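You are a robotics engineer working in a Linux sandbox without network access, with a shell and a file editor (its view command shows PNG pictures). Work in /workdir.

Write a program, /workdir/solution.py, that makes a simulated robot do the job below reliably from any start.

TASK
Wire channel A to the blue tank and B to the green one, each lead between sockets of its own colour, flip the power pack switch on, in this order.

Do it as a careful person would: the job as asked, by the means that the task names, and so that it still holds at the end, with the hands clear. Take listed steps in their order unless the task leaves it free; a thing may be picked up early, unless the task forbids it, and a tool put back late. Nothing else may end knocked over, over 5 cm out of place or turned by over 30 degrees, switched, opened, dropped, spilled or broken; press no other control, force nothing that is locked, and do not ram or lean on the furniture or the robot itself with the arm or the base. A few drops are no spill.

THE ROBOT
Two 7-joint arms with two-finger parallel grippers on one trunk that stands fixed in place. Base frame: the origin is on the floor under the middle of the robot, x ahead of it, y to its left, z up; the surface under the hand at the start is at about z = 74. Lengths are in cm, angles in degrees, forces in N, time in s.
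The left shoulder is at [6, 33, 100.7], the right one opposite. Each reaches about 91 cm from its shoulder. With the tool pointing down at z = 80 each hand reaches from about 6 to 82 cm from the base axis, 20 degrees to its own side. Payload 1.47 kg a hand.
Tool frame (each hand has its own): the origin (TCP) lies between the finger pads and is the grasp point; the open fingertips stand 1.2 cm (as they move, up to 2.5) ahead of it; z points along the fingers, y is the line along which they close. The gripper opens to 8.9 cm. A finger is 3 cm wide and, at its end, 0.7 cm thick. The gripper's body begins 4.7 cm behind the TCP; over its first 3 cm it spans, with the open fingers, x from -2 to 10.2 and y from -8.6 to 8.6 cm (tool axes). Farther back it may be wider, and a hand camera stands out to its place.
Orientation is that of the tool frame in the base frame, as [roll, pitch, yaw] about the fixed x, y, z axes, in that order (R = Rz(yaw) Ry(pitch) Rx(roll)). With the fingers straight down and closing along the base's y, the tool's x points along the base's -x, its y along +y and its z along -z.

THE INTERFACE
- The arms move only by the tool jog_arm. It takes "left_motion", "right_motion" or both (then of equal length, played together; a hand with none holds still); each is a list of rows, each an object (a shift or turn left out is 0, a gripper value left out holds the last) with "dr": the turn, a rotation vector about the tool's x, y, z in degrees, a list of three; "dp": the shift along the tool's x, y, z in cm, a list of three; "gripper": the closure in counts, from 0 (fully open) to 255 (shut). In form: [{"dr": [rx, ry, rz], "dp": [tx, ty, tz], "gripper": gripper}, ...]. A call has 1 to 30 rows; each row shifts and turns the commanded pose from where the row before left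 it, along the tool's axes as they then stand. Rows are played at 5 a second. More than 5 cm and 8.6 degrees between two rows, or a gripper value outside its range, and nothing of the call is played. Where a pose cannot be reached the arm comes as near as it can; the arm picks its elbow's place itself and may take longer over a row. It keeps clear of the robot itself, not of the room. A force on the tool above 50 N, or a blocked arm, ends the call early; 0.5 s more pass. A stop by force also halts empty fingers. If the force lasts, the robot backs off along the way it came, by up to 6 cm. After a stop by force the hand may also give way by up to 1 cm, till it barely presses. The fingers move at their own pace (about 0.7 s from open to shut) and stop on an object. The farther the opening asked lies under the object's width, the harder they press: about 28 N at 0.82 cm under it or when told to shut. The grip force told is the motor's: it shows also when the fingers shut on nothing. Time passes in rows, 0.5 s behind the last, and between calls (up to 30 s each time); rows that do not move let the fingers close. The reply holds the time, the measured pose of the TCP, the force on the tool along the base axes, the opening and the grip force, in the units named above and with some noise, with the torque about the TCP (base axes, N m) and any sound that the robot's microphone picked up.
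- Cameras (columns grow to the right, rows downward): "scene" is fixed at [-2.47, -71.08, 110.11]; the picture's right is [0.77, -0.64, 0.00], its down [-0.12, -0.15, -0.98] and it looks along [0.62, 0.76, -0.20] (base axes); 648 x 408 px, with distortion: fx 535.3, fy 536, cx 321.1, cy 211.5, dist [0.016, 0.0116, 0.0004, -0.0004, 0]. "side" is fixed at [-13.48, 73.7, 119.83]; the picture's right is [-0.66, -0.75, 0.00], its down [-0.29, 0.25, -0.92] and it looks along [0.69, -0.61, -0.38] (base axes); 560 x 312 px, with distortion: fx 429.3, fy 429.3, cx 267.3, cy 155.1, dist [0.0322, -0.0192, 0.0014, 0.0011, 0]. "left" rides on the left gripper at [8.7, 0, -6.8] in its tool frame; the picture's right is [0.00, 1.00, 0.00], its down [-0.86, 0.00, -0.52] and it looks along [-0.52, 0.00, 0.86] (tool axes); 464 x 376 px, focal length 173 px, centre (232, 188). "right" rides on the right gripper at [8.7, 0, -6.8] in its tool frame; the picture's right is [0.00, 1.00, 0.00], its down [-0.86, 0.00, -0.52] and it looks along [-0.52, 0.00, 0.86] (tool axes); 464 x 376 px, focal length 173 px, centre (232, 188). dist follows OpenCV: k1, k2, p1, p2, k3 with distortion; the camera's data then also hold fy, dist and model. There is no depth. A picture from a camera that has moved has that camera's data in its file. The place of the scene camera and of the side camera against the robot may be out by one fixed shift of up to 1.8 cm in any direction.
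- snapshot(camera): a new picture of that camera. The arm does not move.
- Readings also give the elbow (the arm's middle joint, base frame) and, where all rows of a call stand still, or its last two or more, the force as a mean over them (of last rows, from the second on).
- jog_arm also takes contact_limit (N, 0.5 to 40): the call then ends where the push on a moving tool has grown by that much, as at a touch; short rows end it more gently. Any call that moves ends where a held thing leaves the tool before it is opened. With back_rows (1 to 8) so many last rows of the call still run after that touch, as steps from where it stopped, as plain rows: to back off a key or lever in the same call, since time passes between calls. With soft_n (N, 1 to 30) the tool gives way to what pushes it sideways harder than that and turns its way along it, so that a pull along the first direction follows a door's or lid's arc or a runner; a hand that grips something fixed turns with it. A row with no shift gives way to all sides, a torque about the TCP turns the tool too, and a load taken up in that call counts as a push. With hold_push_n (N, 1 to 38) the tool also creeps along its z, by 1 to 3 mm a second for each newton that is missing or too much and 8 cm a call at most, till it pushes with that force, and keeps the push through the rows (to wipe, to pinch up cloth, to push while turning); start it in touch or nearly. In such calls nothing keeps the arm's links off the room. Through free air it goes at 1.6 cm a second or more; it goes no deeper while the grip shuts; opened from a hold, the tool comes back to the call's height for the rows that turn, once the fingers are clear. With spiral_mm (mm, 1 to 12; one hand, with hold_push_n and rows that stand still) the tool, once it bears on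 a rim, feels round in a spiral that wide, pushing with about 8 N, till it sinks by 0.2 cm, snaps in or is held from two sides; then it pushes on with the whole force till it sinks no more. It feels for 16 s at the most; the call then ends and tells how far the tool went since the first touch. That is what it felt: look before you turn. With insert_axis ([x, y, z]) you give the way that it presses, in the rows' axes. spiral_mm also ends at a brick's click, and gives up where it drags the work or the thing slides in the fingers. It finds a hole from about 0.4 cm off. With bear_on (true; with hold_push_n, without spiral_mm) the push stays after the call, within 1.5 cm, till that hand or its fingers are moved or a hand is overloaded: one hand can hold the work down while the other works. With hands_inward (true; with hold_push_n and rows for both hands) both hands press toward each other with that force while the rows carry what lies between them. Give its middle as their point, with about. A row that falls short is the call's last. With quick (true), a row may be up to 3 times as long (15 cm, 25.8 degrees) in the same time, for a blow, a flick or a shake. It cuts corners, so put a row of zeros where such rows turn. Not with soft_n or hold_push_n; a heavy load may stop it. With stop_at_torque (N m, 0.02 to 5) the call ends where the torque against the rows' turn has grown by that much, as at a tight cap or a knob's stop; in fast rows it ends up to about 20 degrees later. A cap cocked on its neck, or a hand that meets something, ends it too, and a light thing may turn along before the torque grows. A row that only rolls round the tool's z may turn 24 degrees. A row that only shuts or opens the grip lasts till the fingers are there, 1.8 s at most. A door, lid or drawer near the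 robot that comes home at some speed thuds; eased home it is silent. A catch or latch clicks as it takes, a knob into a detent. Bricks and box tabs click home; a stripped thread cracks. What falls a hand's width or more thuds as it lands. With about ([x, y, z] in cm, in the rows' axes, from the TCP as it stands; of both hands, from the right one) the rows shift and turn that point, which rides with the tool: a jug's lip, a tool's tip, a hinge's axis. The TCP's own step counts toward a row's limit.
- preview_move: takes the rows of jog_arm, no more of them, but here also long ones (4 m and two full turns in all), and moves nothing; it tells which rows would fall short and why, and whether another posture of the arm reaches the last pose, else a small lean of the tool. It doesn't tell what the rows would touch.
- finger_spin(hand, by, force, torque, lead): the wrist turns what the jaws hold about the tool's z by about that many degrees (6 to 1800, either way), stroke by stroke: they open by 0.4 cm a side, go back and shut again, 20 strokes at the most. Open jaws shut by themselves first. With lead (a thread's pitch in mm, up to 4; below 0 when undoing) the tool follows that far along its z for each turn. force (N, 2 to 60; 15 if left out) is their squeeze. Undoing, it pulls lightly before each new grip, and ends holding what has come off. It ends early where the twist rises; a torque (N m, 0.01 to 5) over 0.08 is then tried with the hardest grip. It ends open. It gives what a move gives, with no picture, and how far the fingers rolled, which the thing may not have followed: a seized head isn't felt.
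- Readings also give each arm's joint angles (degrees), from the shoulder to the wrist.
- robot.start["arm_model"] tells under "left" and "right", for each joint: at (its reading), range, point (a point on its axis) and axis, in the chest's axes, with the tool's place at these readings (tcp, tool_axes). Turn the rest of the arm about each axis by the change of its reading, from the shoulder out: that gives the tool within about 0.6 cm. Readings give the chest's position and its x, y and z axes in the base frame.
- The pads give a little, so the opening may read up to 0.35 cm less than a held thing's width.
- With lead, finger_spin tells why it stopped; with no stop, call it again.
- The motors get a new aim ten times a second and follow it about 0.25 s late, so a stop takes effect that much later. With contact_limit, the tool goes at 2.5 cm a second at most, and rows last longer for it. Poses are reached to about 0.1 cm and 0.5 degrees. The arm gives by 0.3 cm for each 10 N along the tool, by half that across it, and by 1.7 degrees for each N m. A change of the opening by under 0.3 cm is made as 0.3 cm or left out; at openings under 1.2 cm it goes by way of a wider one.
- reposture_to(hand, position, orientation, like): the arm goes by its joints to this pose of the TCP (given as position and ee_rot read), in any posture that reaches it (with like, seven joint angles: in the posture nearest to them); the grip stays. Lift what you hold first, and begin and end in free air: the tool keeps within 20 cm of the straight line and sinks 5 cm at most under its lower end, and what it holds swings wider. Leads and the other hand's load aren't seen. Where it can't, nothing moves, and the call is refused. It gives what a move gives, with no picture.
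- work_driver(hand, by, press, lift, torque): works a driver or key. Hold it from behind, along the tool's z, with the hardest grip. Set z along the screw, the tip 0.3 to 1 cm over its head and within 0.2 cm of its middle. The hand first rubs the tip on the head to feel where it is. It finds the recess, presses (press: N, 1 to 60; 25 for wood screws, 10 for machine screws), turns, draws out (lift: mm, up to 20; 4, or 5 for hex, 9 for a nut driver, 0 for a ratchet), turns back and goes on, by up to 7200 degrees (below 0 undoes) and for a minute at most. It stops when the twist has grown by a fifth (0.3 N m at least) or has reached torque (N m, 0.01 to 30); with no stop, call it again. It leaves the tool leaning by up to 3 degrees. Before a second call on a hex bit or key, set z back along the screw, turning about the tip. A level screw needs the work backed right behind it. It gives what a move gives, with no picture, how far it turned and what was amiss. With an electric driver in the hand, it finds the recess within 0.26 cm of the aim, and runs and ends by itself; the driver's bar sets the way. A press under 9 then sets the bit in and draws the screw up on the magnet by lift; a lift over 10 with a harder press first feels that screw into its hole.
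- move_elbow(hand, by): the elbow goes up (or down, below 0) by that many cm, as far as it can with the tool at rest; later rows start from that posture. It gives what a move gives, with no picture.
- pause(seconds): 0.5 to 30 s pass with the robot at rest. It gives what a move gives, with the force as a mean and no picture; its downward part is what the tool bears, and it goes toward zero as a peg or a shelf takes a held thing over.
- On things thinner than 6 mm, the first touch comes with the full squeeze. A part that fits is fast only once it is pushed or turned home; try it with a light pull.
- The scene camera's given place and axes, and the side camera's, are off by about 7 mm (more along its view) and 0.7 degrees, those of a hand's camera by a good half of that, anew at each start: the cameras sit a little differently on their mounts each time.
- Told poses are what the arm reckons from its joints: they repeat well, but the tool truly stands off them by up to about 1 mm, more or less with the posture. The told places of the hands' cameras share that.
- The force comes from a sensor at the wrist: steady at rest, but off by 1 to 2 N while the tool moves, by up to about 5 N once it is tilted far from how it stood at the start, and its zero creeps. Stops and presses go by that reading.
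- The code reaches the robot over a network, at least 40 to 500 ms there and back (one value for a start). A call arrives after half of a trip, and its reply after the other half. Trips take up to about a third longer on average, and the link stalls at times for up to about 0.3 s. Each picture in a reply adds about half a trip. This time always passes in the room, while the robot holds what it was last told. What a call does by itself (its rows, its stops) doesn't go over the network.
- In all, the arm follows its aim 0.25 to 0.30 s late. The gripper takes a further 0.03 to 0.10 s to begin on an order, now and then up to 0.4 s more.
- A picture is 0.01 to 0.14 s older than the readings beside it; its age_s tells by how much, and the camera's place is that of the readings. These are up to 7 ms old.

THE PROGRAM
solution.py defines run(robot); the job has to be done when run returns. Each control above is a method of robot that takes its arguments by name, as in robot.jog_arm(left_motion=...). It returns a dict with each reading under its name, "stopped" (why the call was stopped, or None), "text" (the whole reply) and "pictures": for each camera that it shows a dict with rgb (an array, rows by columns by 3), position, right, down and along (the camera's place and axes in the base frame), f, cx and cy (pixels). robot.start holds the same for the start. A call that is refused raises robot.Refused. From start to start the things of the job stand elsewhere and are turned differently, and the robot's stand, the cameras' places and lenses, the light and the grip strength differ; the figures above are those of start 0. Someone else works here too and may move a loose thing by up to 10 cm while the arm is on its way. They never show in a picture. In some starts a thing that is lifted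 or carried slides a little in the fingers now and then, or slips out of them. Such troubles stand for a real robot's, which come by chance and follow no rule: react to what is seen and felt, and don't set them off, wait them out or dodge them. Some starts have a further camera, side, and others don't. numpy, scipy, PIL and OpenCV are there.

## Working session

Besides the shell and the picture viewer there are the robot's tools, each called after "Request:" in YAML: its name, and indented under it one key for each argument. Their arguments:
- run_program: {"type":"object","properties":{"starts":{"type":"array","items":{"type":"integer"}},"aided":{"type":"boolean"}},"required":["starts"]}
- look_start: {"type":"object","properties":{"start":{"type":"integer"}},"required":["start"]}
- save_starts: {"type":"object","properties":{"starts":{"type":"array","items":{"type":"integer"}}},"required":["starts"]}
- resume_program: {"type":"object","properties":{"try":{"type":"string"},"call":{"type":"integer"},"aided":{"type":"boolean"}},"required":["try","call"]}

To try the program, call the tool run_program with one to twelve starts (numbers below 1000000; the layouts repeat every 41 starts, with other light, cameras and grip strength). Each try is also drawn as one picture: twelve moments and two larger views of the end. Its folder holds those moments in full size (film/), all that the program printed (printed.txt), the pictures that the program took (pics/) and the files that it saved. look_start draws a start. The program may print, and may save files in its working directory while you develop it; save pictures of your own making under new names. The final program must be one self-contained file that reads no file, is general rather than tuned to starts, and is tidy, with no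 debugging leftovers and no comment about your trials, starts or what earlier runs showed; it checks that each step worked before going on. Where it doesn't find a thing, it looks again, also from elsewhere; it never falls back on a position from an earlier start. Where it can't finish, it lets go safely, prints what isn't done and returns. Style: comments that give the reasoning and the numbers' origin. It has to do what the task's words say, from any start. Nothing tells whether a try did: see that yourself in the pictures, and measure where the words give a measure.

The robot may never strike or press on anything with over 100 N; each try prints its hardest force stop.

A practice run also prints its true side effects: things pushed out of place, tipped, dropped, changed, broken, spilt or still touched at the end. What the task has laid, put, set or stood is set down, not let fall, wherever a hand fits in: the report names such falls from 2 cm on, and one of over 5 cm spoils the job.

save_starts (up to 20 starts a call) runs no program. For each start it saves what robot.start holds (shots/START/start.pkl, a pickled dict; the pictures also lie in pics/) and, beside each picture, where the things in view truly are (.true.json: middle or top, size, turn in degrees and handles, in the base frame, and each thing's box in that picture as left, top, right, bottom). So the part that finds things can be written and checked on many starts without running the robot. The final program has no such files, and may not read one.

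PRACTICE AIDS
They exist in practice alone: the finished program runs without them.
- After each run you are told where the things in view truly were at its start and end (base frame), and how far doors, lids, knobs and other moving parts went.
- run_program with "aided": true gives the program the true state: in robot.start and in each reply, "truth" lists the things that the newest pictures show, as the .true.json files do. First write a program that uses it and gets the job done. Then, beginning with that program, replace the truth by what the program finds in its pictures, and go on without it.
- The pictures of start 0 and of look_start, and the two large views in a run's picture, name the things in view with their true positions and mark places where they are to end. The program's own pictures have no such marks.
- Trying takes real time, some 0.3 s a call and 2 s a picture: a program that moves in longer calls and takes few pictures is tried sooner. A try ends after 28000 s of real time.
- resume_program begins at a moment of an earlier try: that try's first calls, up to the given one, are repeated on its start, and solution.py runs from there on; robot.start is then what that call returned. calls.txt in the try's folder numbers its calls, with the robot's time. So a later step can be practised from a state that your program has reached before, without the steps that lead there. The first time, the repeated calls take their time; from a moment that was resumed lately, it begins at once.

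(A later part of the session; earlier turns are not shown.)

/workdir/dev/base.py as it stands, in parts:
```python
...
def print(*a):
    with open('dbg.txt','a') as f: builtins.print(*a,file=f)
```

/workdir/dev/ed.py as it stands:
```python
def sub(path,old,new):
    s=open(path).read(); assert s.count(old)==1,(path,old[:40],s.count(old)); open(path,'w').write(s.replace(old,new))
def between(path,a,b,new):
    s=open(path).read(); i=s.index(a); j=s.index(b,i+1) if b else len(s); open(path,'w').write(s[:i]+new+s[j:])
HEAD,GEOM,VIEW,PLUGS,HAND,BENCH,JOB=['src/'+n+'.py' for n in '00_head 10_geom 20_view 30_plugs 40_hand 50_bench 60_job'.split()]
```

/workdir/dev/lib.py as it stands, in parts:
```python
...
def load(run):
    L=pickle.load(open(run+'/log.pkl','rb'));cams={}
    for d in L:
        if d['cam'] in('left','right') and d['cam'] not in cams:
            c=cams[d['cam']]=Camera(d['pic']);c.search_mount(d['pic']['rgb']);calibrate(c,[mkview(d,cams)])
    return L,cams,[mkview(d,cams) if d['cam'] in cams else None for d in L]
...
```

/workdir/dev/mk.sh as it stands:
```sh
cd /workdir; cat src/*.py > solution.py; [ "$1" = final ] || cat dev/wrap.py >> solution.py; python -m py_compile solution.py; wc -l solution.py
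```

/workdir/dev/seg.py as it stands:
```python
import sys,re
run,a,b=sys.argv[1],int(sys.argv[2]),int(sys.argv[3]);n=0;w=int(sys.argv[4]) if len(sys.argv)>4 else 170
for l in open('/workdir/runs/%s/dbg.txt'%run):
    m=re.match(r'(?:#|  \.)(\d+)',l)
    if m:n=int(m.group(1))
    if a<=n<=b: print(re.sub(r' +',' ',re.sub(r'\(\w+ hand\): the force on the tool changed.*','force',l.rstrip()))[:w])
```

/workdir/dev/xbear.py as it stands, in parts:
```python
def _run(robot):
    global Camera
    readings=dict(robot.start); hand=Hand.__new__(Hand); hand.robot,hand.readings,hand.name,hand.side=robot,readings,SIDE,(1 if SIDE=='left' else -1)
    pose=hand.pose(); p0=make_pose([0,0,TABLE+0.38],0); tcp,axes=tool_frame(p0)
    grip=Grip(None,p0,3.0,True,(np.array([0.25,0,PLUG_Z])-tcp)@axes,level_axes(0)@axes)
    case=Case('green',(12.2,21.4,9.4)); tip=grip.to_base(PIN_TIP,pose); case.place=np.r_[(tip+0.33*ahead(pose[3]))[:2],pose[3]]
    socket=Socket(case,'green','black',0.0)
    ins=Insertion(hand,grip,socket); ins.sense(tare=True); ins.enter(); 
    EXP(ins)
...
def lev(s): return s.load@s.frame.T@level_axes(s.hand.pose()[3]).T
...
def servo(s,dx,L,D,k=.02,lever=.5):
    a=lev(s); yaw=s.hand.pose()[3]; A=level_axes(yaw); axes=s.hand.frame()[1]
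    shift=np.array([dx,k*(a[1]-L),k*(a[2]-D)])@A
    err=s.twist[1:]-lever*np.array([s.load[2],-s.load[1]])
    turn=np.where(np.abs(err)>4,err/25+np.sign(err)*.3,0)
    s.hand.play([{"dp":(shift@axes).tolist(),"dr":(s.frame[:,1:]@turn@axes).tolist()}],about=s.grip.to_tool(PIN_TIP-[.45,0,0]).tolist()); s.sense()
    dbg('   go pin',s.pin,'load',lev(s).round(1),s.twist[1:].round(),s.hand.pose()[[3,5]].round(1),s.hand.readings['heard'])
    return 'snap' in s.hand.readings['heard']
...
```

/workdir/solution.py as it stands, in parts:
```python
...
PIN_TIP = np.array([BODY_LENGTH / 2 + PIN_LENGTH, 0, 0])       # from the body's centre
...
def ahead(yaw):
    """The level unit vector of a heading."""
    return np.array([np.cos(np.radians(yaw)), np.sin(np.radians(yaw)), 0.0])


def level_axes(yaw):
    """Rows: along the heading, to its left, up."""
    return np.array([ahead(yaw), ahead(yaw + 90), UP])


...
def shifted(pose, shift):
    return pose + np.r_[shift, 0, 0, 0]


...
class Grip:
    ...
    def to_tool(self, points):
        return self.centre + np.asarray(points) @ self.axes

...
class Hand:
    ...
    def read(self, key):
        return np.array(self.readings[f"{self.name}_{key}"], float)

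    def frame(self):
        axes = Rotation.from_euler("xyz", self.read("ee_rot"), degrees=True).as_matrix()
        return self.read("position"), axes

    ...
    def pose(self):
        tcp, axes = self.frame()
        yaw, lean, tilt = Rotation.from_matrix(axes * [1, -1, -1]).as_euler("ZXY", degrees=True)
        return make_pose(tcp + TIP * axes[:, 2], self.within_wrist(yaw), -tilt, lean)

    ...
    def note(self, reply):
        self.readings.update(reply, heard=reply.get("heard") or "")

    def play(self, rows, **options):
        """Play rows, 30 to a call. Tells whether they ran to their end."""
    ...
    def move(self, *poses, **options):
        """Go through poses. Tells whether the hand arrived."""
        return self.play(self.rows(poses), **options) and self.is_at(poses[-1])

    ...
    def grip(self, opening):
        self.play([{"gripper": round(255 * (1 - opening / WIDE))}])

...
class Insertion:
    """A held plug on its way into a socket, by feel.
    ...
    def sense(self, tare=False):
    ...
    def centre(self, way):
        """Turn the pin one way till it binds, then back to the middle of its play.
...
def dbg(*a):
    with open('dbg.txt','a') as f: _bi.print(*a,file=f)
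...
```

```bash
cd /workdir && sh dev/mk.sh; cat dev/xbear.py >> solution.py; cat >> solution.py <<'E'
def EXP(s):
    s.centre((1,0))
    for _ in range(40):
        a=lev(s); F=-a[0]; D=max(F-2,4)
        if servo(s,.15 if a[2]>F-6 else 0,.15*F,D,.03) or s.pin[0]>2.2 or F>32: break
E
python - <<'E'
import re,glob,collections,numpy as np
d=collections.defaultdict(list)
for run in sorted(glob.glob('/workdir/runs/0[2-5][0-9]_*')):
    try: L=open(run+'/dbg.txt').read().split('\n')
    except: continue
    lay=int(run.split('start')[1])%41; name=None;last=None
    for l in L:
        if l.startswith('>> fill'):
            m=re.search(r'> <(\w+ \w+)',l); name=m and m.group(1)
        if ' enter pin ' in l and name:
            v=[list(map(float,x.split())) for x in re.findall(r'\[(.*?)\]',l)[:2]]
            if .6<v[0][0]<.97: d[lay,name].append(-v[1][0])
m={k:np.median(v) for k,v in d.items()}
print(len(m),np.percentile(list(m.values()),[0,10,25,50,75,90,97,100]).round(1))
print([(k,round(v,1),len(d[k])) for k,v in sorted(m.items(),key=lambda x:-x[1])[:24]])
E
```

```text
1764 solution.py
248 [ 2.3  3.   3.6  4.4  5.2  5.9  7.3 10.4]
[((25, 'B red'), np.float64(10.4), 1), ((11, 'B black'), np.float64(10.2), 1), ((25, 'B black'), np.float64(10.1), 1), ((5, 'green red'), np.float64(8.6), 3), ((0, 'A black'), np.float64(8.0), 8), ((6, 'blue red'), np.float64(7.8), 2), ((21, 'green red'), np.float64(7.7), 1), ((12, 'blue black'), np.float64(7.4), 4), ((6, 'blue black'), np.float64(7.3), 3), ((13, 'blue black'), np.float64(6.8), 2), ((16, 'A black'), np.float64(6.8), 4), ((29, 'A red'), np.float64(6.8), 1), ((6, 'B red'), np.float64(6.7), 3), ((25, 'green red'), np.float64(6.4), 2), ((29, 'green black'), np.float64(6.4), 2), ((20, 'green black'), np.float64(6.2), 2), ((17, 'B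 red'), np.float64(6.2), 1), ((32, 'A red'), np.float64(6.2), 10), ((2, 'A red'), np.float64(6.1), 3), ((17, 'green red'), np.float64(6.1), 2), ((26, 'green red'), np.float64(6.1), 5), ((11, 'A red'), np.float64(6.1), 2), ((0, 'blue black'), np.float64(6.0), 10), ((22, 'blue black'), np.float64(6.0), 4)]
```

Request:
resume_program:
  try: "054_start295"
  call: 239

```text
start 295: the program ran to its end; ended at 409 s after 31 calls; force stops 0; side effects: bl black lead1 a is still touched; picture: runs/061_start295/film.png
truly, at the start (base frame, cm): red lead middle [50.1, 26.7, 74.2]; red plug middle [41.0, 13.7, 74.6], turned 66.0 degrees; red plug middle [45.5, 11.5, 74.6], turned 67.0 degrees; black lead middle [55.5, 14.4, 74.2]; black plug middle [51.7, -1.0, 74.6], turned 89.0 degrees; black plug middle [56.7, -1.4, 74.6], turned 83.0 degrees; black lead middle [44.3, -30.4, 74.2]; black plug middle [39.7, -15.2, 74.6], turned 105.0 degrees; black plug middle [44.7, -14.6, 74.6], turned 91.0 degrees; red lead middle [58.0, -28.7, 74.2]; red plug middle [51.4, -14.3, 74.6], turned 110.0 degrees; red plug middle [56.3, -12.9, 74.6], turned 105.0 degrees; power pack switch middle [66.6, -0.1, 83.4], turned to -12.0 degrees (shut -12.0, open 12.0)
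truly, at the end (base frame, cm): red lead middle [50.2, 11.6, 76.1]; red plug middle [64.8, 19.7, 78.8], turned 132.0 degrees; red plug middle [62.7, 2.4, 78.8], turned 95.0 degrees; black lead middle [58.7, 22.7, 76.0]; black plug middle [63.7, 31.7, 78.8], turned 103.0 degrees; black plug middle [62.2, 6.5, 78.8], turned 118.0 degrees; black lead middle [54.9, -16.2, 75.0]; black plug middle [70.2, -16.0, 78.7], turned 48.0 degrees; red lead middle [53.4, -28.3, 75.0]; red plug middle [63.1, -25.8, 78.8], turned 29.0 degrees; power pack switch middle [66.6, -0.1, 83.4], turned to -12.0 degrees (shut -12.0, open 12.0); green blotting tank middle [72.6, -25.5, 79.3], turned -128.0 degrees; power pack middle [73.2, 0.7, 78.6], turned -83.0 degrees; blue blotting tank middle [71.5, 26.4, 79.3], turned -85.0 degrees
truly, parts that move: power pack switch turns from -12 (shut) to 12 (open) degrees: -12 at the start, -12 to -12 on the way, -12 at the end
```

```bash
cd /workdir && grep -E " go " runs/061_start295/dbg.txt | sed -E 's/ +/ /g' | cut -c1-84
```

```text
 go pin [ 1.01 -0.06 -0.06] load [-8. -2. 3.9] [-3. -1.] [-35.6 9.4] 
 go pin [ 1.03 -0.05 -0.06] load [-9.2 -1.4 3.8] [ 2. -1.] [-35.8 9.7] 
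 go pin [ 1.05 -0.05 -0.06] load [-10.3 -1.4 5.5] [ 0. -2.] [-35.6 9.9] 
 go pin [ 1.08 -0.06 -0.06] load [-12.5 -1.1 7.1] [ 0. -1.] [-35.5 9.9] 
 go pin [ 1.11 -0.1 -0.06] load [-14.4 -1.3 8.7] [-3. -2.] [-35.3 10. ] 
 go pin [ 1.13 -0.1 -0.06] load [-16.2 -0.9 9.7] [-6. -6.] [-34.9 10.6] 
 go pin [ 1.14 -0.09 -0.07] load [-16.6 -1.2 11. ] [ 3. -2.] [-35.5 10.8] 
 go pin [ 1.14 -0.09 -0.05] load [-17.2 0.3 12.2] [ 14. -10.] [-35.3 11.1] 
 go pin [ 1.17 -0.09 -0.08] load [-18.7 -0.8 14.1] [11. -4.] [-35.6 10.3] 
 go pin [ 1.2 -0.09 -0.12] load [-19.9 0.3 13.9] [ 8. -7.] [-35.5 9.8] 
 go pin [ 1.2 -0.1 -0.12] load [-21.1 -0.2 15.4] [13. -9.] [-35.4 9.8] 
 go pin [ 1.49 -0.12 -0.29] load [-19. 3.4 14.4] [ 17. -19.] [-35.9 8.7] 
 go pin [ 1.5 -0.11 -0.33] load [-21.4 1.9 14.8] [-1. -5.] [-36.6 7.6] 
 go pin [ 1.61 -0.11 -0.38] load [-19.9 2.5 16.2] [ 22. -11.] [-36.7 7.7] 
 go pin [ 1.61 -0.12 -0.41] load [-21.8 2.6 17.1] [ 6. -11.] [-36.9 7.1] 
 go pin [ 1.62 -0.09 -0.42] load [-23.8 0.8 18.9] [17. -4.] [-37.7 6.5] 
 go pin [ 2.12 -0.16 -0.6 ] load [-18.8 4.5 15.8] [ 30. -20.] [-38. 5.6] 
 go pin [ 2.37 -0.23 -0.63] load [-17.4 3.7 15.5] [28. 1.] [-39.4 4.6] 
```

```bash
cd /workdir && sh dev/mk.sh; cat dev/xbear.py >> solution.py; cat >> solution.py <<'E'
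def roll(s,a,n=2):
    axes=s.hand.frame()[1]; r=lambda k:{"dr":(k*a*s.frame[:,0]@axes).tolist()}
    s.hand.play([r(1),r(-1),r(-1),r(1)]*n,about=s.grip.to_tool(PIN_TIP).tolist()); s.sense()
    dbg('   go roll',s.pin,'load',lev(s).round(1),s.twist.round(),s.hand.pose()[[3,5]].round(1),s.hand.readings['heard'])
def EXP(s):
    s.centre((1,0))
    for _ in range(40):
        a=lev(s); F=-a[0]; D=max(F-1,4)
        if F>16: break
        servo(s,.15 if a[2]>F-6 else 0,.15*F,D,.03,.8)
    for _ in range(3):
        roll(s,5); servo(s,.06*(17+lev(s)[0]),2,13,.03,.8)
E
```

```text
1764 solution.py
```

Request:
resume_program:
  try: "054_start295"
  call: 239

```text
start 295: the program ran to its end; ended at 409 s after 26 calls; force stops 0; side effects: bl black lead1 a is still touched; picture: runs/062_start295/film.png
truly, at the start (base frame, cm): red lead middle [50.1, 26.7, 74.2]; red plug middle [41.0, 13.7, 74.6], turned 66.0 degrees; red plug middle [45.5, 11.5, 74.6], turned 67.0 degrees; black lead middle [55.5, 14.4, 74.2]; black plug middle [51.7, -1.0, 74.6], turned 89.0 degrees; black plug middle [56.7, -1.4, 74.6], turned 83.0 degrees; black lead middle [44.3, -30.4, 74.2]; black plug middle [39.7, -15.2, 74.6], turned 105.0 degrees; black plug middle [44.7, -14.6, 74.6], turned 91.0 degrees; red lead middle [58.0, -28.7, 74.2]; red plug middle [51.4, -14.3, 74.6], turned 110.0 degrees; red plug middle [56.3, -12.9, 74.6], turned 105.0 degrees; power pack switch middle [66.6, -0.1, 83.4], turned to -12.0 degrees (shut -12.0, open 12.0)
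truly, at the end (base frame, cm): red lead middle [50.2, 11.6, 76.1]; red plug middle [64.8, 19.7, 78.8], turned 132.0 degrees; red plug middle [62.7, 2.4, 78.8], turned 95.0 degrees; black lead middle [58.7, 22.7, 76.0]; black plug middle [63.7, 31.7, 78.8], turned 103.0 degrees; black plug middle [62.2, 6.5, 78.8], turned 118.0 degrees; black lead middle [54.2, -16.0, 75.1]; black plug middle [69.6, -15.4, 78.8], turned 53.0 degrees; red lead middle [53.7, -28.0, 75.0]; red plug middle [62.8, -25.3, 78.8], turned 31.0 degrees; power pack switch middle [66.6, -0.1, 83.4], turned to -12.0 degrees (shut -12.0, open 12.0); green blotting tank middle [72.2, -24.8, 79.3], turned -127.0 degrees; power pack middle [73.2, 0.7, 78.6], turned -83.0 degrees; blue blotting tank middle [71.5, 26.4, 79.3], turned -85.0 degrees
truly, parts that move: power pack switch turns from -12 (shut) to 12 (open) degrees: -12 at the start, -12 to -12 on the way, -12 at the end
```

```bash
cd /workdir && grep -E " go " runs/062_start295/dbg.txt | sed -E 's/ +/ /g' | cut -c1-84 | tail -8
```

```text
 go pin [ 1.12 -0.09 -0.06] load [-14.2 -0.5 9.9] [ 1. -7.] [-34.8 10.7] 
 go pin [ 1.11 -0.08 -0.07] load [-16.8 -1.7 11.3] [ 8. -7.] [-34.8 11.1] 
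 go roll [ 1.17 -0.1 -0.12] load [-14.7 0.4 10.3] [ 2. 18. -9.] [-34.9 11.1] 
 go pin [ 1.18 -0.1 -0.14] load [-16.4 -0.5 12. ] [13. -1.] [-35.2 10. ] 
 go roll [ 1.24 -0.09 -0.17] load [-14.7 1. 10.1] [ 4. 12. -8.] [-35.3 10.1] 
 go pin [ 1.24 -0.08 -0.18] load [-17.2 0.1 11.8] [ 4. -4.] [-35.1 9.6] 
 go roll [ 1.31 -0.11 -0.21] load [-15.7 0.1 11.8] [ 5. 19. -6.] [-35.1 9.4] 
 go pin [ 1.32 -0.1 -0.23] load [-17.8 0.6 12. ] [ 0. -12.] [-35.1 8.9] 
```

```bash
cd /workdir && cat >> dev/xbear.py <<'E'
def thrust(s,d,turn,back=0):
    axes=s.hand.frame()[1]; A=level_axes(s.hand.pose()[3]); r=lambda k:{"dp":(k*np.array(d)@A@axes).tolist(),"dr":(k*np.r_[0,turn]@A@axes).tolist()}
    s.hand.play([r(1)]+[r(0),r(-back)]*bool(back),about=s.grip.to_tool(PIN_TIP-[.45,0,0]).tolist()); s.sense()
    dbg('   go thrust',s.pin,'load',lev(s).round(1),s.twist.round(),s.hand.pose()[[3,5]].round(1),s.hand.readings['heard'])
E
sh dev/mk.sh; cat dev/xbear.py >> solution.py; cat >> solution.py <<'E'
def EXP(s):
    s.centre((1,0))
    for _ in range(40):
        a=lev(s); F=-a[0]; D=max(F-1,4)
        if F>14: break
        servo(s,.15 if a[2]>F-6 else 0,.15*F,D,.03,.8)
    thrust(s,[1.5,-.6,-.6],[2,-1])
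E
```

```text
1764 solution.py
```

Request:
resume_program:
  try: "054_start295"
  call: 239

```text
start 295: the program ran to its end; ended at 399 s after 18 calls; force stops 0; side effects: bl black lead1 a is still touched; picture: runs/063_start295/film.png
truly, at the start (base frame, cm): red lead middle [50.1, 26.7, 74.2]; red plug middle [41.0, 13.7, 74.6], turned 66.0 degrees; red plug middle [45.5, 11.5, 74.6], turned 67.0 degrees; black lead middle [55.5, 14.4, 74.2]; black plug middle [51.7, -1.0, 74.6], turned 89.0 degrees; black plug middle [56.7, -1.4, 74.6], turned 83.0 degrees; black lead middle [44.3, -30.4, 74.2]; black plug middle [39.7, -15.2, 74.6], turned 105.0 degrees; black plug middle [44.7, -14.6, 74.6], turned 91.0 degrees; red lead middle [58.0, -28.7, 74.2]; red plug middle [51.4, -14.3, 74.6], turned 110.0 degrees; red plug middle [56.3, -12.9, 74.6], turned 105.0 degrees; power pack switch middle [66.6, -0.1, 83.4], turned to -12.0 degrees (shut -12.0, open 12.0)
truly, at the end (base frame, cm): red lead middle [50.2, 11.6, 76.1]; red plug middle [64.8, 19.7, 78.8], turned 132.0 degrees; red plug middle [62.7, 2.4, 78.8], turned 95.0 degrees; black lead middle [58.7, 22.7, 76.0]; black plug middle [63.7, 31.7, 78.8], turned 103.0 degrees; black plug middle [62.2, 6.5, 78.8], turned 118.0 degrees; black lead middle [54.6, -16.1, 75.0]; black plug middle [70.0, -15.7, 78.7], turned 49.0 degrees; red lead middle [53.5, -28.3, 75.0]; red plug middle [63.0, -25.5, 78.8], turned 25.0 degrees; power pack switch middle [66.6, -0.1, 83.4], turned to -12.0 degrees (shut -12.0, open 12.0); green blotting tank middle [72.4, -25.1, 79.3], turned -127.0 degrees; power pack middle [73.2, 0.7, 78.6], turned -83.0 degrees; blue blotting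 tank middle [71.5, 26.4, 79.3], turned -85.0 degrees
truly, parts that move: power pack switch turns from -12 (shut) to 12 (open) degrees: -12 at the start, -12 to -12 on the way, -12 at the end
```

```bash
cd /workdir && grep -E " go " runs/063_start295/dbg.txt | sed -E 's/ +/ /g' | cut -c1-94 | tail -3
```

```text
 go pin [ 1.03 -0.06 -0.04] load [-12.7 -1. 7.2] [-1. -7.] [-34.5 10.7] 
 go pin [ 1.1 -0.07 -0.05] load [-14.1 -1.9 9.4] [ 3. -5.] [-34.8 11.1] 
 go thrust [ 2.05 -0.12 -0.51] load [-16.7 4.7 12.5] [ 8. 32. -24.] [-36.4 7.9] 
```

```bash
cd /workdir && sh dev/mk.sh; cat dev/xbear.py >> solution.py; cat >> solution.py <<'E'
def EXP(s):
    s.centre((1,0))
    for _ in range(4):
        for _ in range(5): servo(s,.04*(5+lev(s)[0]),4,11,.03,.6)
        thrust(s,[2.2,0,0],[0,0])
        if 'snap' in s.hand.readings['heard']: break
E
```

```text
1764 solution.py
```

Request:
resume_program:
  try: "054_start295"
  call: 239

```text
start 295: the program ran to its end; ended at 415 s after 37 calls; force stops 1, the hardest at 61 N; side effects: bl black lead1 a is still touched; picture: runs/064_start295/film.png
truly, at the start (base frame, cm): red lead middle [50.1, 26.7, 74.2]; red plug middle [41.0, 13.7, 74.6], turned 66.0 degrees; red plug middle [45.5, 11.5, 74.6], turned 67.0 degrees; black lead middle [55.5, 14.4, 74.2]; black plug middle [51.7, -1.0, 74.6], turned 89.0 degrees; black plug middle [56.7, -1.4, 74.6], turned 83.0 degrees; black lead middle [44.3, -30.4, 74.2]; black plug middle [39.7, -15.2, 74.6], turned 105.0 degrees; black plug middle [44.7, -14.6, 74.6], turned 91.0 degrees; red lead middle [58.0, -28.7, 74.2]; red plug middle [51.4, -14.3, 74.6], turned 110.0 degrees; red plug middle [56.3, -12.9, 74.6], turned 105.0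 degrees; power pack switch middle [66.6, -0.1, 83.4], turned to -12.0 degrees (shut -12.0, open 12.0)
truly, at the end (base frame, cm): red lead middle [50.2, 11.6, 76.1]; red plug middle [64.8, 19.7, 78.8], turned 132.0 degrees; red plug middle [62.7, 2.4, 78.8], turned 95.0 degrees; black lead middle [58.7, 22.7, 76.0]; black plug middle [63.7, 31.7, 78.8], turned 103.0 degrees; black plug middle [62.2, 6.5, 78.8], turned 118.0 degrees; black lead middle [56.9, -17.3, 75.0]; black plug middle [72.3, -17.1, 78.7], turned 42.0 degrees; red lead middle [54.0, -28.5, 75.0]; red plug middle [65.0, -26.8, 78.8], turned 24.0 degrees; power pack switch middle [66.6, -0.1, 83.4], turned to -12.0 degrees (shut -12.0, open 12.0); green blotting tank middle [74.4, -26.9, 79.3], turned -130.0 degrees; power pack middle [73.2, 0.7, 78.6], turned -83.0 degrees; blue blotting tank middle [71.5, 26.4, 79.3], turned -85.0 degrees
truly, parts that move: power pack switch turns from -12 (shut) to 12 (open) degrees: -12 at the start, -12 to -12 on the way, -12 at the end
```

```bash
cd /workdir && grep -E " go " runs/064_start295/dbg.txt | sed -E 's/ +/ /g' | cut -c1-94 | grep -B1 thrust
```

```text
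 go pin [ 1. -0.11 -0.06] load [-5. 1.3 8.8] [ 2. -1.] [-34.9 10.8] 
 go thrust [ 2.09 -0.07 -0.66] load [-12.7 4.8 4.7] [ -3. 19. -35.] [-35. 8.9] 
--
 go pin [ 2.2 -0.02 -0.74] load [-5.8 3.6 9.5] [17. 2.] [-38.5 7.6] 
 go thrust [ 3.26 0.08 -0.98] load [-20. 0.8 13.8] [ 18. 1. -43.] [-39.2 7.7] 
--
 go pin [ 3.51 -0. -1.01] load [-11.3 2.2 14.4] [-53. -19.] [-40.9 5.9] 
 go thrust [ 4.14 0.1 -1.14] load [ 3.1 0.9 -1.4] [-1. 13. -1.] [-41.2 6.6] 
--
 go pin [ 4. 0.11 -1.18] load [-5. 1.6 9.2] [ 3. -6.] [-41.5 5.5] 
 go thrust [ 4.83 0.24 -1.37] load [-19.4 5.9 6.9] [-100. -184. -54.] [-41.9 6. ] 
```

```bash
cd /workdir && awk '/>> fill.*green black/,/== fill/' runs/024_start8/dbg.txt | grep -E "find_hole|take/grip" | sed -E 's/ +/ /g' | cut -c1-175; python dev/seg.py 054_start295 234 234 600 | grep plan_route | cut -c150-; python dev/push.py 044 all | grep -E " (blue|green) " | awk '{j=$(NF-1); if (j<20 && j>-20 || $(NF-5)<0) print}' | grep -v _295; python - <<'E'
import pickle,numpy as np
s=pickle.load(open('/workdir/shots/0/start.pkl','rb'))
for j in s['arm_model']['right']['joints']: print(j['at'],j['range'],np.round(j['point'],1),np.round(j['axis'],2))
E
```

```text
#171 t270/476 jog r plug_in/take/grip [36.05, -42.36, 102.5] [-179.8, -9.8, 90.0] F [0.0, 0.7, -0.4] op 3.0 [ 28 -40 -39 134 -14 81 -92] 
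#177 t277/483 jog r plug_in/take/grip [40.05, -16.5, 81.92] [179.9, -9.8, 97.1] F [0.0, 0.5, -0.5] op 3.0 [ 52 -4 -30 149 14 32 -87] 
#180 t282/488 jog r plug_in/take/grip [40.01, -16.55, 76.91] [-179.8, -10.2, 98.5] F [-0.1, 0.7, -0.5] op 1.2 [ 51 7 -27 149 31 26 -102] 
#184 t299/536 jog r find_hole/move [66.29, -14.21, 80.81] [-149.7, -8.6, -41.4] F [-0.4, 1.0, -0.6] op 1.2 [ 47 36 -32 109 76 23 -4] 
4 30. 10. ]] -> [[ 39.86 -15.93 79.3 97.28 -0.1 10.1 ] [ 57.79 -15.74 79.3 -36.64 30. 10. ] [ 57.79 -15.74 79.07 -36.64 30. 10. ]]
044_110 #281 green black l-0 d1.72 [ 0.03 -0.03] F20 [-4. 10.] ok 154 -35 -140 108 -40 41 50
044_50 #64 blue red l-0 d1.64 [-0.01 -0.01] F17 [6. 8.] ok 159 -41 -134 102 -48 51 79
044_63 #60 blue red l0 d1.61 [-0.01 -0.03] F21 [4. 9.] ok 152 -30 -140 116 -38 37 50
044_63 #238 green black l-0 d1.69 [ 0.03 -0.06] F18 [-5.  7.] ok 159 -39 -134 106 -47 46 62
044_95 #80 blue red l0 d1.65 [-0.02 -0.08] F17 [4. 6.] ok 151 -28 -138 118 -38 36 49
046_60 #117 green red l-0 d1.60 [-0.01 -0.05] F19 [-2.  8.] ok 130 -18 -125 135 -37 30 52
047_108 #216 green black l-0 d1.54 [ 0.02 -0.07] F23 [-4.  9.] ok 149 -24 -142 122 -34 34 49
047_192 #264 green black l-0 d1.68 [ 0.03 -0.07] F19 [-4.  7.] ok 154 -34 -140 109 -40 41 50
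047_64 #60 blue red l0 d1.61 [ 0.   -0.05] F17 [4. 7.] ok 157 -26 -132 123 -43 39 74
048_233 #218 green red l-0 d1.71 [-0.   -0.07] F21 [-1.  8.] ok 145 -24 -147 123 -34 26 36
048_233 #255 green black l-0 d1.68 [ 0.04 -0.11] F20 [-3.  8.] ok 154 -34 -140 108 -40 41 50
048_57 #26 blue black l0 d1.64 [ 0.02 -0.04] F20 [-0.  9.] ok 32 -1 -26 152 -4 20 10
051_57 #26 blue black l0 d1.65 [ 0.02 -0.09] F21 [ 0. 10.] ok 32 -1 -26 151 -5 20 11
052_42 #45 blue black l0 d1.64 [ 0.01 -0.1 ] F23 [1. 9.] ok 138 -22 -135 127 -33 31 33
052_42 #83 blue red l0 d1.57 [-0.04 -0.08] F21 [3. 8.] ok 155 -29 -137 118 -39 37 50
052_70 #46 blue black l0 d1.70 [ 0.   -0.06] F22 [ 3. 10.] ok 146 -19 -141 129 -30 29 37
052_70 #105 blue red l0 d1.66 [-0.02 -0.04] F18 [4. 6.] ok 156 -29 -136 118 -40 38 56
052_98 #28 blue black l-0 d1.55 [ 0.01 -0.05] F22 [ 1. 11.] ok 28 -1 -21 151 -4 19 10
053_155 #240 green red l0 d1.68 [ 0.   -0.06] F24 [-0. 11.] ok 32 0 -39 151 0 19 -3
053_98 #28 blue black l0 d1.55 [ 0.04 -0.1 ] F23 [-0. 11.] ok 29 -1 -23 151 -4 19 10
054_290 #230 green red l0 d1.61 [ 0.01 -0.06] F21 [-1. 11.] ok 13 -1 -14 152 1 20 -4
054_292 #65 blue red l0 d1.67 [-0.06 -0.05] F18 [4. 6.] ok 154 -40 -140 100 -41 45 51Traceback (most recent call last):
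  File "<stdin>", line 3, in <module>
KeyError: 'joints'
```

```bash
cd /workdir && python - <<'E'
exec(open('dev/ed.py').read())
sub('dev/xbear.py',"    ins=Insertion(hand,grip,socket);","    PRE(hand); ins=Insertion(hand,grip,socket);")
E
cat >> dev/xbear.py <<'E'
def PRE(hand): pass
def elbow(hand,by):
    p=hand.pose(); hand.move(shifted(p,-.6*ahead(p[3]))); dbg('   go elbow',hand.read('elbow'))
    hand.note(hand.robot.move_elbow(hand=hand.name,by=by)); dbg('   go elbow',hand.read('elbow'),hand.read('joint angles'),hand.pose()-p); hand.move(p)
E
sh dev/mk.sh; cat dev/xbear.py >> solution.py; cat >> solution.py <<'E'
def PRE(hand): elbow(hand,-12)
def EXP(s):
    s.centre((1,0))
    for _ in range(40):
        a=lev(s); F=-a[0]; D=max(F-3,4)
        if servo(s,.12 if a[2]>F-6 else 0,.1*F,D,.025,.7) or s.pin[0]>1.9 or F>32: break
E
```

```text
1764 solution.py
```

Request:
resume_program:
  try: "054_start295"
  call: 239

```text
start 295: the program ran to its end; ended at 421 s after 44 calls; force stops 0; side effects: bl black lead1 a is still touched; picture: runs/065_start295/film.png
truly, at the start (base frame, cm): red lead middle [50.1, 26.7, 74.2]; red plug middle [41.0, 13.7, 74.6], turned 66.0 degrees; red plug middle [45.5, 11.5, 74.6], turned 67.0 degrees; black lead middle [55.5, 14.4, 74.2]; black plug middle [51.7, -1.0, 74.6], turned 89.0 degrees; black plug middle [56.7, -1.4, 74.6], turned 83.0 degrees; black lead middle [44.3, -30.4, 74.2]; black plug middle [39.7, -15.2, 74.6], turned 105.0 degrees; black plug middle [44.7, -14.6, 74.6], turned 91.0 degrees; red lead middle [58.0, -28.7, 74.2]; red plug middle [51.4, -14.3, 74.6], turned 110.0 degrees; red plug middle [56.3, -12.9, 74.6], turned 105.0 degrees; power pack switch middle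 [66.6, -0.1, 83.4], turned to -12.0 degrees (shut -12.0, open 12.0)
truly, at the end (base frame, cm): red lead middle [50.2, 11.6, 76.1]; red plug middle [64.8, 19.7, 78.8], turned 132.0 degrees; red plug middle [62.7, 2.4, 78.8], turned 95.0 degrees; black lead middle [58.7, 22.7, 76.0]; black plug middle [63.7, 31.7, 78.8], turned 103.0 degrees; black plug middle [62.2, 6.5, 78.8], turned 118.0 degrees; black lead middle [54.8, -16.2, 75.0]; black plug middle [70.1, -15.9, 78.7], turned 48.0 degrees; red lead middle [53.4, -28.3, 75.0]; red plug middle [63.1, -25.7, 78.8], turned 32.0 degrees; power pack switch middle [66.6, -0.1, 83.4], turned to -12.0 degrees (shut -12.0, open 12.0); green blotting tank middle [72.5, -25.4, 79.3], turned -128.0 degrees; power pack middle [73.2, 0.7, 78.6], turned -83.0 degrees; blue blotting tank middle [71.5, 26.4, 79.3], turned -85.0 degrees
truly, parts that move: power pack switch turns from -12 (shut) to 12 (open) degrees: -12 at the start, -12 to -12 on the way, -12 at the end
```

```bash
cd /workdir && grep -E " go | enter " runs/065_start295/dbg.txt | sed -E 's/ +/ /g' | cut -c1-124 | tail -26
```

```text
 go pin [ 1.03 -0.04 -0.07] load [-9.7 -1.5 4.1] [ 0. -1.] [-35.5 10. ] 
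 go pin [ 1.05 -0.04 -0.07] load [-10.7 -1. 4.4] [-1. -1.] [-35.4 10. ] 
 go pin [ 1.03 -0.07 -0.04] load [-9.9 0.6 5.1] [-1. -1.] [-35.3 10.1] 
 go pin [ 1.06 -0.07 -0.05] load [-11.3 -0.3 5.7] [ 1. -3.] [-35.3 10.1] 
 go pin [ 1.07 -0.06 -0.05] load [-12.7 -1. 7. ] [ 1. -3.] [-35.3 10.1] 
 go pin [ 1.09 -0.07 -0.06] load [-13.5 -1.1 8.1] [ 3. -2.] [-35.2 10.1] 
 go pin [ 1.09 -0.07 -0.05] load [-14.6 -0.5 8. ] [-1. -4.] [-35.1 10.1] 
 go pin [ 1.11 -0.08 -0.03] load [-14.9 -0.6 9.1] [-1. -3.] [-34.9 11. ] 
 go pin [ 1.12 -0.09 -0.03] load [-15.8 -0.1 10.6] [16. -6.] [-34.9 11.4] 
 go pin [ 1.13 -0.09 -0.03] load [-17.4 0.2 11. ] [ 1. -10.] [-34.6 10.8] 
 go pin [ 1.14 -0.09 -0.04] load [-16.7 -0.6 11.7] [ 6. -2.] [-35.3 10.8] 
 go pin [ 1.15 -0.08 -0.04] load [-18.6 -0.2 11.8] [ 2. -5.] [-35.1 10.9] 
 go pin [ 1.16 -0.08 -0.04] load [-18.1 -0.2 12.4] [17. -7.] [-35.2 11.3] 
 go pin [ 1.17 -0.09 -0.05] load [-18.4 1.2 13.6] [ 4. -17.] [-34.8 11.1] 
 go pin [ 1.19 -0.07 -0.11] load [-20. -0. 14.2] [11. -9.] [-35.8 10.4] 
 go pin [ 1.2 -0.06 -0.11] load [-21.3 -0.7 15.2] [14. -7.] [-35.7 10.4] 
 go pin [ 1.2 -0.08 -0.13] load [-20.8 2.3 14.2] [ 5. -12.] [-35.3 10.2] 
 go pin [ 1.21 -0.07 -0.15] load [-20.9 -0.2 16.3] [16. -4.] [-36. 9.8] 
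 go pin [ 1.23 -0.07 -0.19] load [-21.4 3.1 14.9] [10. -4.] [-36. 9.] 
 go pin [ 1.23 -0.08 -0.19] load [-23. -0.3 17.5] [20. -6.] [-36.1 9.2] 
 go pin [ 1.63 -0.1 -0.34] load [-18.2 3.7 15.4] [ 24. -18.] [-36.4 8.2] 
 go pin [ 1.64 -0.1 -0.36] load [-20.2 4. 14.8] [-2. -7.] [-36.8 7. ] 
 go pin [ 1.76 -0.14 -0.39] load [-19. 2.8 15.6] [ 26. -14.] [-36.9 7.6] 
 go pin [ 1.76 -0.13 -0.42] load [-21. 1.2 15.7] [ 9. -4.] [-37.4 6.7] 
 go pin [ 1.76 -0.12 -0.43] load [-22.4 1. 16.6] [ 8. -8.] [-37.4 6.6] 
 go pin [ 2.24 -0.16 -0.58] load [-16.3 7.5 12.4] [ 22. -30.] [-37.5 6.2] 
```

```bash
cd /workdir && grep "go elbow" runs/065_start295/dbg.txt | sed -E 's/ +/ /g'; sh dev/mk.sh; cat dev/xbear.py >> solution.py; cat >> solution.py <<'E'
def EXP(s):
    s.centre((1,0))
    for _ in range(20):
        a=lev(s); F=-a[0]; D=min(F+8,24)
        if servo(s,.3 if a[2]>min(F,22) else 0,.15*F,D,.04,.9) or s.pin[0]>1.9 or F>32: break
E
```

```text
 go elbow [ 26.21 -33.11 122.6 ]
 go elbow [ 28.6 -49.5 110.89] [ 133.7 -66.1 -110.3 108.8 -89.1 35.6 104.4] [-0.39 0.39 0.02 -0.18 0.1 0.01]
1764 solution.py
```

Request:
resume_program:
  try: "054_start295"
  call: 239

```text
start 295: the program ran to its end; ended at 402 s after 22 calls; force stops 0; side effects: bl green tank is still touched; bl black lead1 a is still touched; picture: runs/066_start295/film.png
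truly, at the start (base frame, cm): red lead middle [50.1, 26.7, 74.2]; red plug middle [41.0, 13.7, 74.6], turned 66.0 degrees; red plug middle [45.5, 11.5, 74.6], turned 67.0 degrees; black lead middle [55.5, 14.4, 74.2]; black plug middle [51.7, -1.0, 74.6], turned 89.0 degrees; black plug middle [56.7, -1.4, 74.6], turned 83.0 degrees; black lead middle [44.3, -30.4, 74.2]; black plug middle [39.7, -15.2, 74.6], turned 105.0 degrees; black plug middle [44.7, -14.6, 74.6], turned 91.0 degrees; red lead middle [58.0, -28.7, 74.2]; red plug middle [51.4, -14.3, 74.6], turned 110.0 degrees; red plug middle [56.3, -12.9, 74.6], turned 105.0 degrees; power pack switch middle [66.6, -0.1, 83.4], turned to -12.0 degrees (shut -12.0, open 12.0)
truly, at the end (base frame, cm): red lead middle [50.2, 11.6, 76.1]; red plug middle [64.8, 19.7, 78.8], turned 132.0 degrees; red plug middle [62.7, 2.4, 78.8], turned 95.0 degrees; black lead middle [58.7, 22.7, 76.0]; black plug middle [63.7, 31.7, 78.8], turned 103.0 degrees; black plug middle [62.2, 6.5, 78.8], turned 118.0 degrees; black lead middle [54.6, -16.1, 75.0]; black plug middle [70.0, -15.9, 78.7], turned 47.0 degrees; red lead middle [53.5, -28.3, 75.0]; red plug middle [63.1, -25.7, 78.8], turned 26.0 degrees; power pack switch middle [66.6, -0.1, 83.4], turned to -12.0 degrees (shut -12.0, open 12.0); green blotting tank middle [72.5, -25.4, 79.3], turned -128.0 degrees; power pack middle [73.2, 0.7, 78.6], turned -83.0 degrees; blue blotting tank middle [71.5, 26.4, 79.3], turned -85.0 degrees
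truly, parts that move: power pack switch turns from -12 (shut) to 12 (open) degrees: -12 at the start, -12 to -12 on the way, -12 at the end
```

```bash
cd /workdir && grep -E " go " runs/066_start295/dbg.txt | sed -E 's/ +/ /g' | cut -c1-124 | tail -14
```

```text
 go pin [ 0.98 -0.07 -0.09] load [-6.6 -3.8 7.3] [-1. 0.] [-35.5 9.7] 
 go pin [ 0.99 -0.09 -0.08] load [-9.7 -4.2 10.9] [ 8. -2.] [-35.3 10.6] 
 go pin [ 1.01 -0.1 -0.13] load [-13.9 -3.9 14.3] [17. -7.] [-35. 10.5] 
 go pin [ 1.05 -0.08 -0.22] load [-16.9 -1.9 17.7] [ 24. -16.] [-34.4 9.9] 
 go pin [ 1.06 -0.09 -0.31] load [-19.9 -1.3 19.3] [28. -9.] [-34.7 9. ] 
 go pin [ 1.05 -0.09 -0.38] load [-18.9 2.1 19.8] [ 20. -18.] [-34.7 8.3] 
 go pin [ 1.1 -0.1 -0.51] load [-21.9 1.1 22. ] [ 27. -10.] [-35. 7.2] 
 go pin [ 1.1 -0.08 -0.54] load [-25.3 0.6 24.1] [ 37. -19.] [-35. 6.5] 
 go pin [ 2.12 -0.24 -0.67] load [-16.6 8.4 17.4] [-43. -57.] [-36.8 5.5] 
```

```bash
cd /workdir && cat >> dev/xbear.py <<'E'
def roll(s,a,n=2,axis=0):
    axes=s.hand.frame()[1]; r=lambda k:{"dr":(k*a*s.frame[:,axis]@axes).tolist()}
    s.hand.play([r(1),r(-1),r(-1),r(1)]*n,about=s.grip.to_tool(PIN_TIP-[.45,0,0]).tolist()); s.sense()
    dbg('   go roll',s.pin,'load',lev(s).round(1),s.twist.round(),s.hand.pose()[[3,5]].round(1),s.hand.readings['heard'])
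    return 'snap' in s.hand.readings['heard']
E
sh dev/mk.sh; cat dev/xbear.py >> solution.py; cat >> solution.py <<'E'
SIDE='left'
def EXP(s):
    s.centre((1,0))
    for _ in range(6):
        for _ in range(2): servo(s,.04*(6.5+lev(s)[0]),0,2)
        if roll(s,8): break
E
```

```text
1764 solution.py
```

Request:
resume_program:
  try: "054_start295"
  call: 122

```text
start 295: the program ran to its end; ended at 236 s after 20 calls; force stops 0; side effects: bl black lead0 b is still touched; picture: runs/067_start295/film.png
truly, at the start (base frame, cm): red lead middle [50.1, 26.7, 74.2]; red plug middle [41.0, 13.7, 74.6], turned 66.0 degrees; red plug middle [45.5, 11.5, 74.6], turned 67.0 degrees; black lead middle [55.5, 14.4, 74.2]; black plug middle [51.7, -1.0, 74.6], turned 89.0 degrees; black plug middle [56.7, -1.4, 74.6], turned 83.0 degrees; black lead middle [44.3, -30.4, 74.2]; black plug middle [39.7, -15.2, 74.6], turned 105.0 degrees; black plug middle [44.7, -14.6, 74.6], turned 91.0 degrees; red lead middle [58.0, -28.7, 74.2]; red plug middle [51.4, -14.3, 74.6], turned 110.0 degrees; red plug middle [56.3, -12.9, 74.6], turned 105.0 degrees; power pack switch middle [66.6, -0.1, 83.4], turned to -12.0 degrees (shut -12.0, open 12.0)
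truly, at the end (base frame, cm): red lead middle [50.5, 23.5, 75.1]; red plug middle [64.8, 19.7, 78.8], turned 135.0 degrees; red plug middle [44.5, 7.5, 74.6], turned 63.0 degrees; black lead middle [58.7, 22.7, 76.1]; black plug middle [63.7, 31.7, 78.8], turned 104.0 degrees; black plug middle [62.2, 6.5, 78.8], turned 16.0 degrees; black lead middle [44.3, -30.4, 74.2]; black plug middle [39.7, -15.2, 74.6], turned 105.0 degrees; black plug middle [44.7, -14.6, 74.6], turned 91.0 degrees; red lead middle [58.0, -28.7, 74.2]; red plug middle [51.4, -14.3, 74.6], turned 110.0 degrees; red plug middle [56.3, -12.9, 74.6], turned 105.0 degrees; power pack switch middle [66.6, -0.1, 83.4], turned to -12.0 degrees (shut -12.0, open 12.0); power pack middle [73.2, 0.7, 78.6], turned -83.0 degrees; blue blotting tank middle [71.5, 26.4, 79.3], turned -85.0 degrees; green blotting tank middle [72.1, -24.7, 79.3], turned -127.0 degrees
truly, parts that move: power pack switch turns from -12 (shut) to 12 (open) degrees: -12 at the start, -12 to -12 on the way, -12 at the end
```

```bash
cd /workdir && grep -E " go " runs/067_start295/dbg.txt | sed -E 's/ +/ /g' | cut -c1-94 | grep -B1 roll | grep -v '^--'
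```

```text
 go pin [ 1.09 -0.06 -0.04] load [-6. 0.9 3.9] [ 1. -1.] [6.9 9.4] 
 go roll [ 1.29 -0.06 -0.04] load [-2.8 -0.4 2.3] [-2. 0. -2.] [6.9 9.7] 
 go pin [ 1.29 -0.06 -0.04] load [-5.3 0.1 2.2] [2. 0.] [6.9 9.4] 
 go roll [ 1.38 -0.07 -0.03] load [-2.5 -1.3 1.8] [3. 6. 3.] [7.1 9.6] 
 go pin [ 1.4 -0.07 -0.04] load [-6.1 0.8 2.4] [-1. -2.] [7.1 8.9] 
 go roll [ 1.62 -0.04 -0.03] load [-2.5 -0.2 1.3] [-0. 0. 1.] [7. 8.8] snap
```

```bash
cd /workdir && sh dev/mk.sh; cat dev/xbear.py >> solution.py; cat >> solution.py <<'E'
def EXP(s):
    s.centre((1,0))
    for _ in range(9):
        for _ in range(2): servo(s,.05*(12+lev(s)[0]),1,8,.03)
        if roll(s,8): break
E
```

```text
1764 solution.py
```

Request:
resume_program:
  try: "054_start295"
  call: 239

```text
start 295: the program ran to its end; ended at 418 s after 31 calls; force stops 0; side effects: bl black lead1 a is still touched; picture: runs/068_start295/film.png
truly, at the start (base frame, cm): red lead middle [50.1, 26.7, 74.2]; red plug middle [41.0, 13.7, 74.6], turned 66.0 degrees; red plug middle [45.5, 11.5, 74.6], turned 67.0 degrees; black lead middle [55.5, 14.4, 74.2]; black plug middle [51.7, -1.0, 74.6], turned 89.0 degrees; black plug middle [56.7, -1.4, 74.6], turned 83.0 degrees; black lead middle [44.3, -30.4, 74.2]; black plug middle [39.7, -15.2, 74.6], turned 105.0 degrees; black plug middle [44.7, -14.6, 74.6], turned 91.0 degrees; red lead middle [58.0, -28.7, 74.2]; red plug middle [51.4, -14.3, 74.6], turned 110.0 degrees; red plug middle [56.3, -12.9, 74.6], turned 105.0 degrees; power pack switch middle [66.6, -0.1, 83.4], turned to -12.0 degrees (shut -12.0, open 12.0)
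truly, at the end (base frame, cm): red lead middle [50.2, 11.6, 76.1]; red plug middle [64.8, 19.7, 78.8], turned 132.0 degrees; red plug middle [62.7, 2.4, 78.8], turned 95.0 degrees; black lead middle [58.7, 22.7, 76.0]; black plug middle [63.7, 31.7, 78.8], turned 103.0 degrees; black plug middle [62.2, 6.5, 78.8], turned 118.0 degrees; black lead middle [54.5, -16.1, 75.1]; black plug middle [69.8, -15.5, 78.8], turned 52.0 degrees; red lead middle [53.3, -28.3, 75.0]; red plug middle [62.8, -25.2, 78.8], turned 32.0 degrees; power pack switch middle [66.6, -0.1, 83.4], turned to -12.0 degrees (shut -12.0, open 12.0); green blotting tank middle [72.2, -24.8, 79.3], turned -127.0 degrees; power pack middle [73.2, 0.7, 78.6], turned -83.0 degrees; blue blotting tank middle [71.5, 26.4, 79.3], turned -85.0 degrees
truly, parts that move: power pack switch turns from -12 (shut) to 12 (open) degrees: -12 at the start, -12 to -12 on the way, -12 at the end
```

```bash
cd /workdir && grep -E " go " runs/068_start295/dbg.txt | sed -E 's/ +/ /g' | cut -c1-94 | grep -B1 roll | grep -v '^--'
```

```text
 go pin [ 1.03 -0.09 0.11] load [-11.2 -3. 6.9] [ 0. -2.] [-35.7 9.2] 
 go roll [ 1.2 -0.08 0.05] load [-8.9 -0.5 5.1] [ 0. -4. -3.] [-35.6 9.2] 
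 go pin [ 1.19 -0.09 0.05] load [-12.9 -3. 8.3] [ 1. -1.] [-35.3 10.1] 
 go roll [ 1.26 -0.09 -0.03] load [-10.1 -0.3 7.2] [ 1. 12. -3.] [-35.3 9.7] 
 go pin [ 1.25 -0.1 -0.03] load [-11.6 -0.1 6.8] [ 10. -10.] [-35.2 9.4] 
 go roll [ 1.32 -0.07 -0.06] load [-10.2 1. 6.3] [-1. 15. -5.] [-35.3 9.4] 
 go pin [ 1.33 -0.06 -0.06] load [-11.7 -0.5 7.9] [ 7. -5.] [-35.4 9.2] 
 go roll [ 1.38 -0.06 -0.07] load [-10.2 1.4 6.7] [ 2. 12. -14.] [-35.1 9.3] 
 go pin [ 1.36 -0.07 -0.08] load [-11.7 0.9 7.4] [ 1. -2.] [-35.8 8.5] 
 go roll [ 1.44 -0.03 -0.11] load [-8.7 1.3 7.3] [ 3. 18. -3.] [-36. 8.4] 
 go pin [ 1.47 -0.05 -0.11] load [-12.7 -0.1 8.3] [-2. -2.] [-36.2 7.7] 
 go roll [ 1.6 -0.04 -0.14] load [-10.9 1.2 7.6] [ 2. -1. -4.] [-36.1 7.8] snap
```

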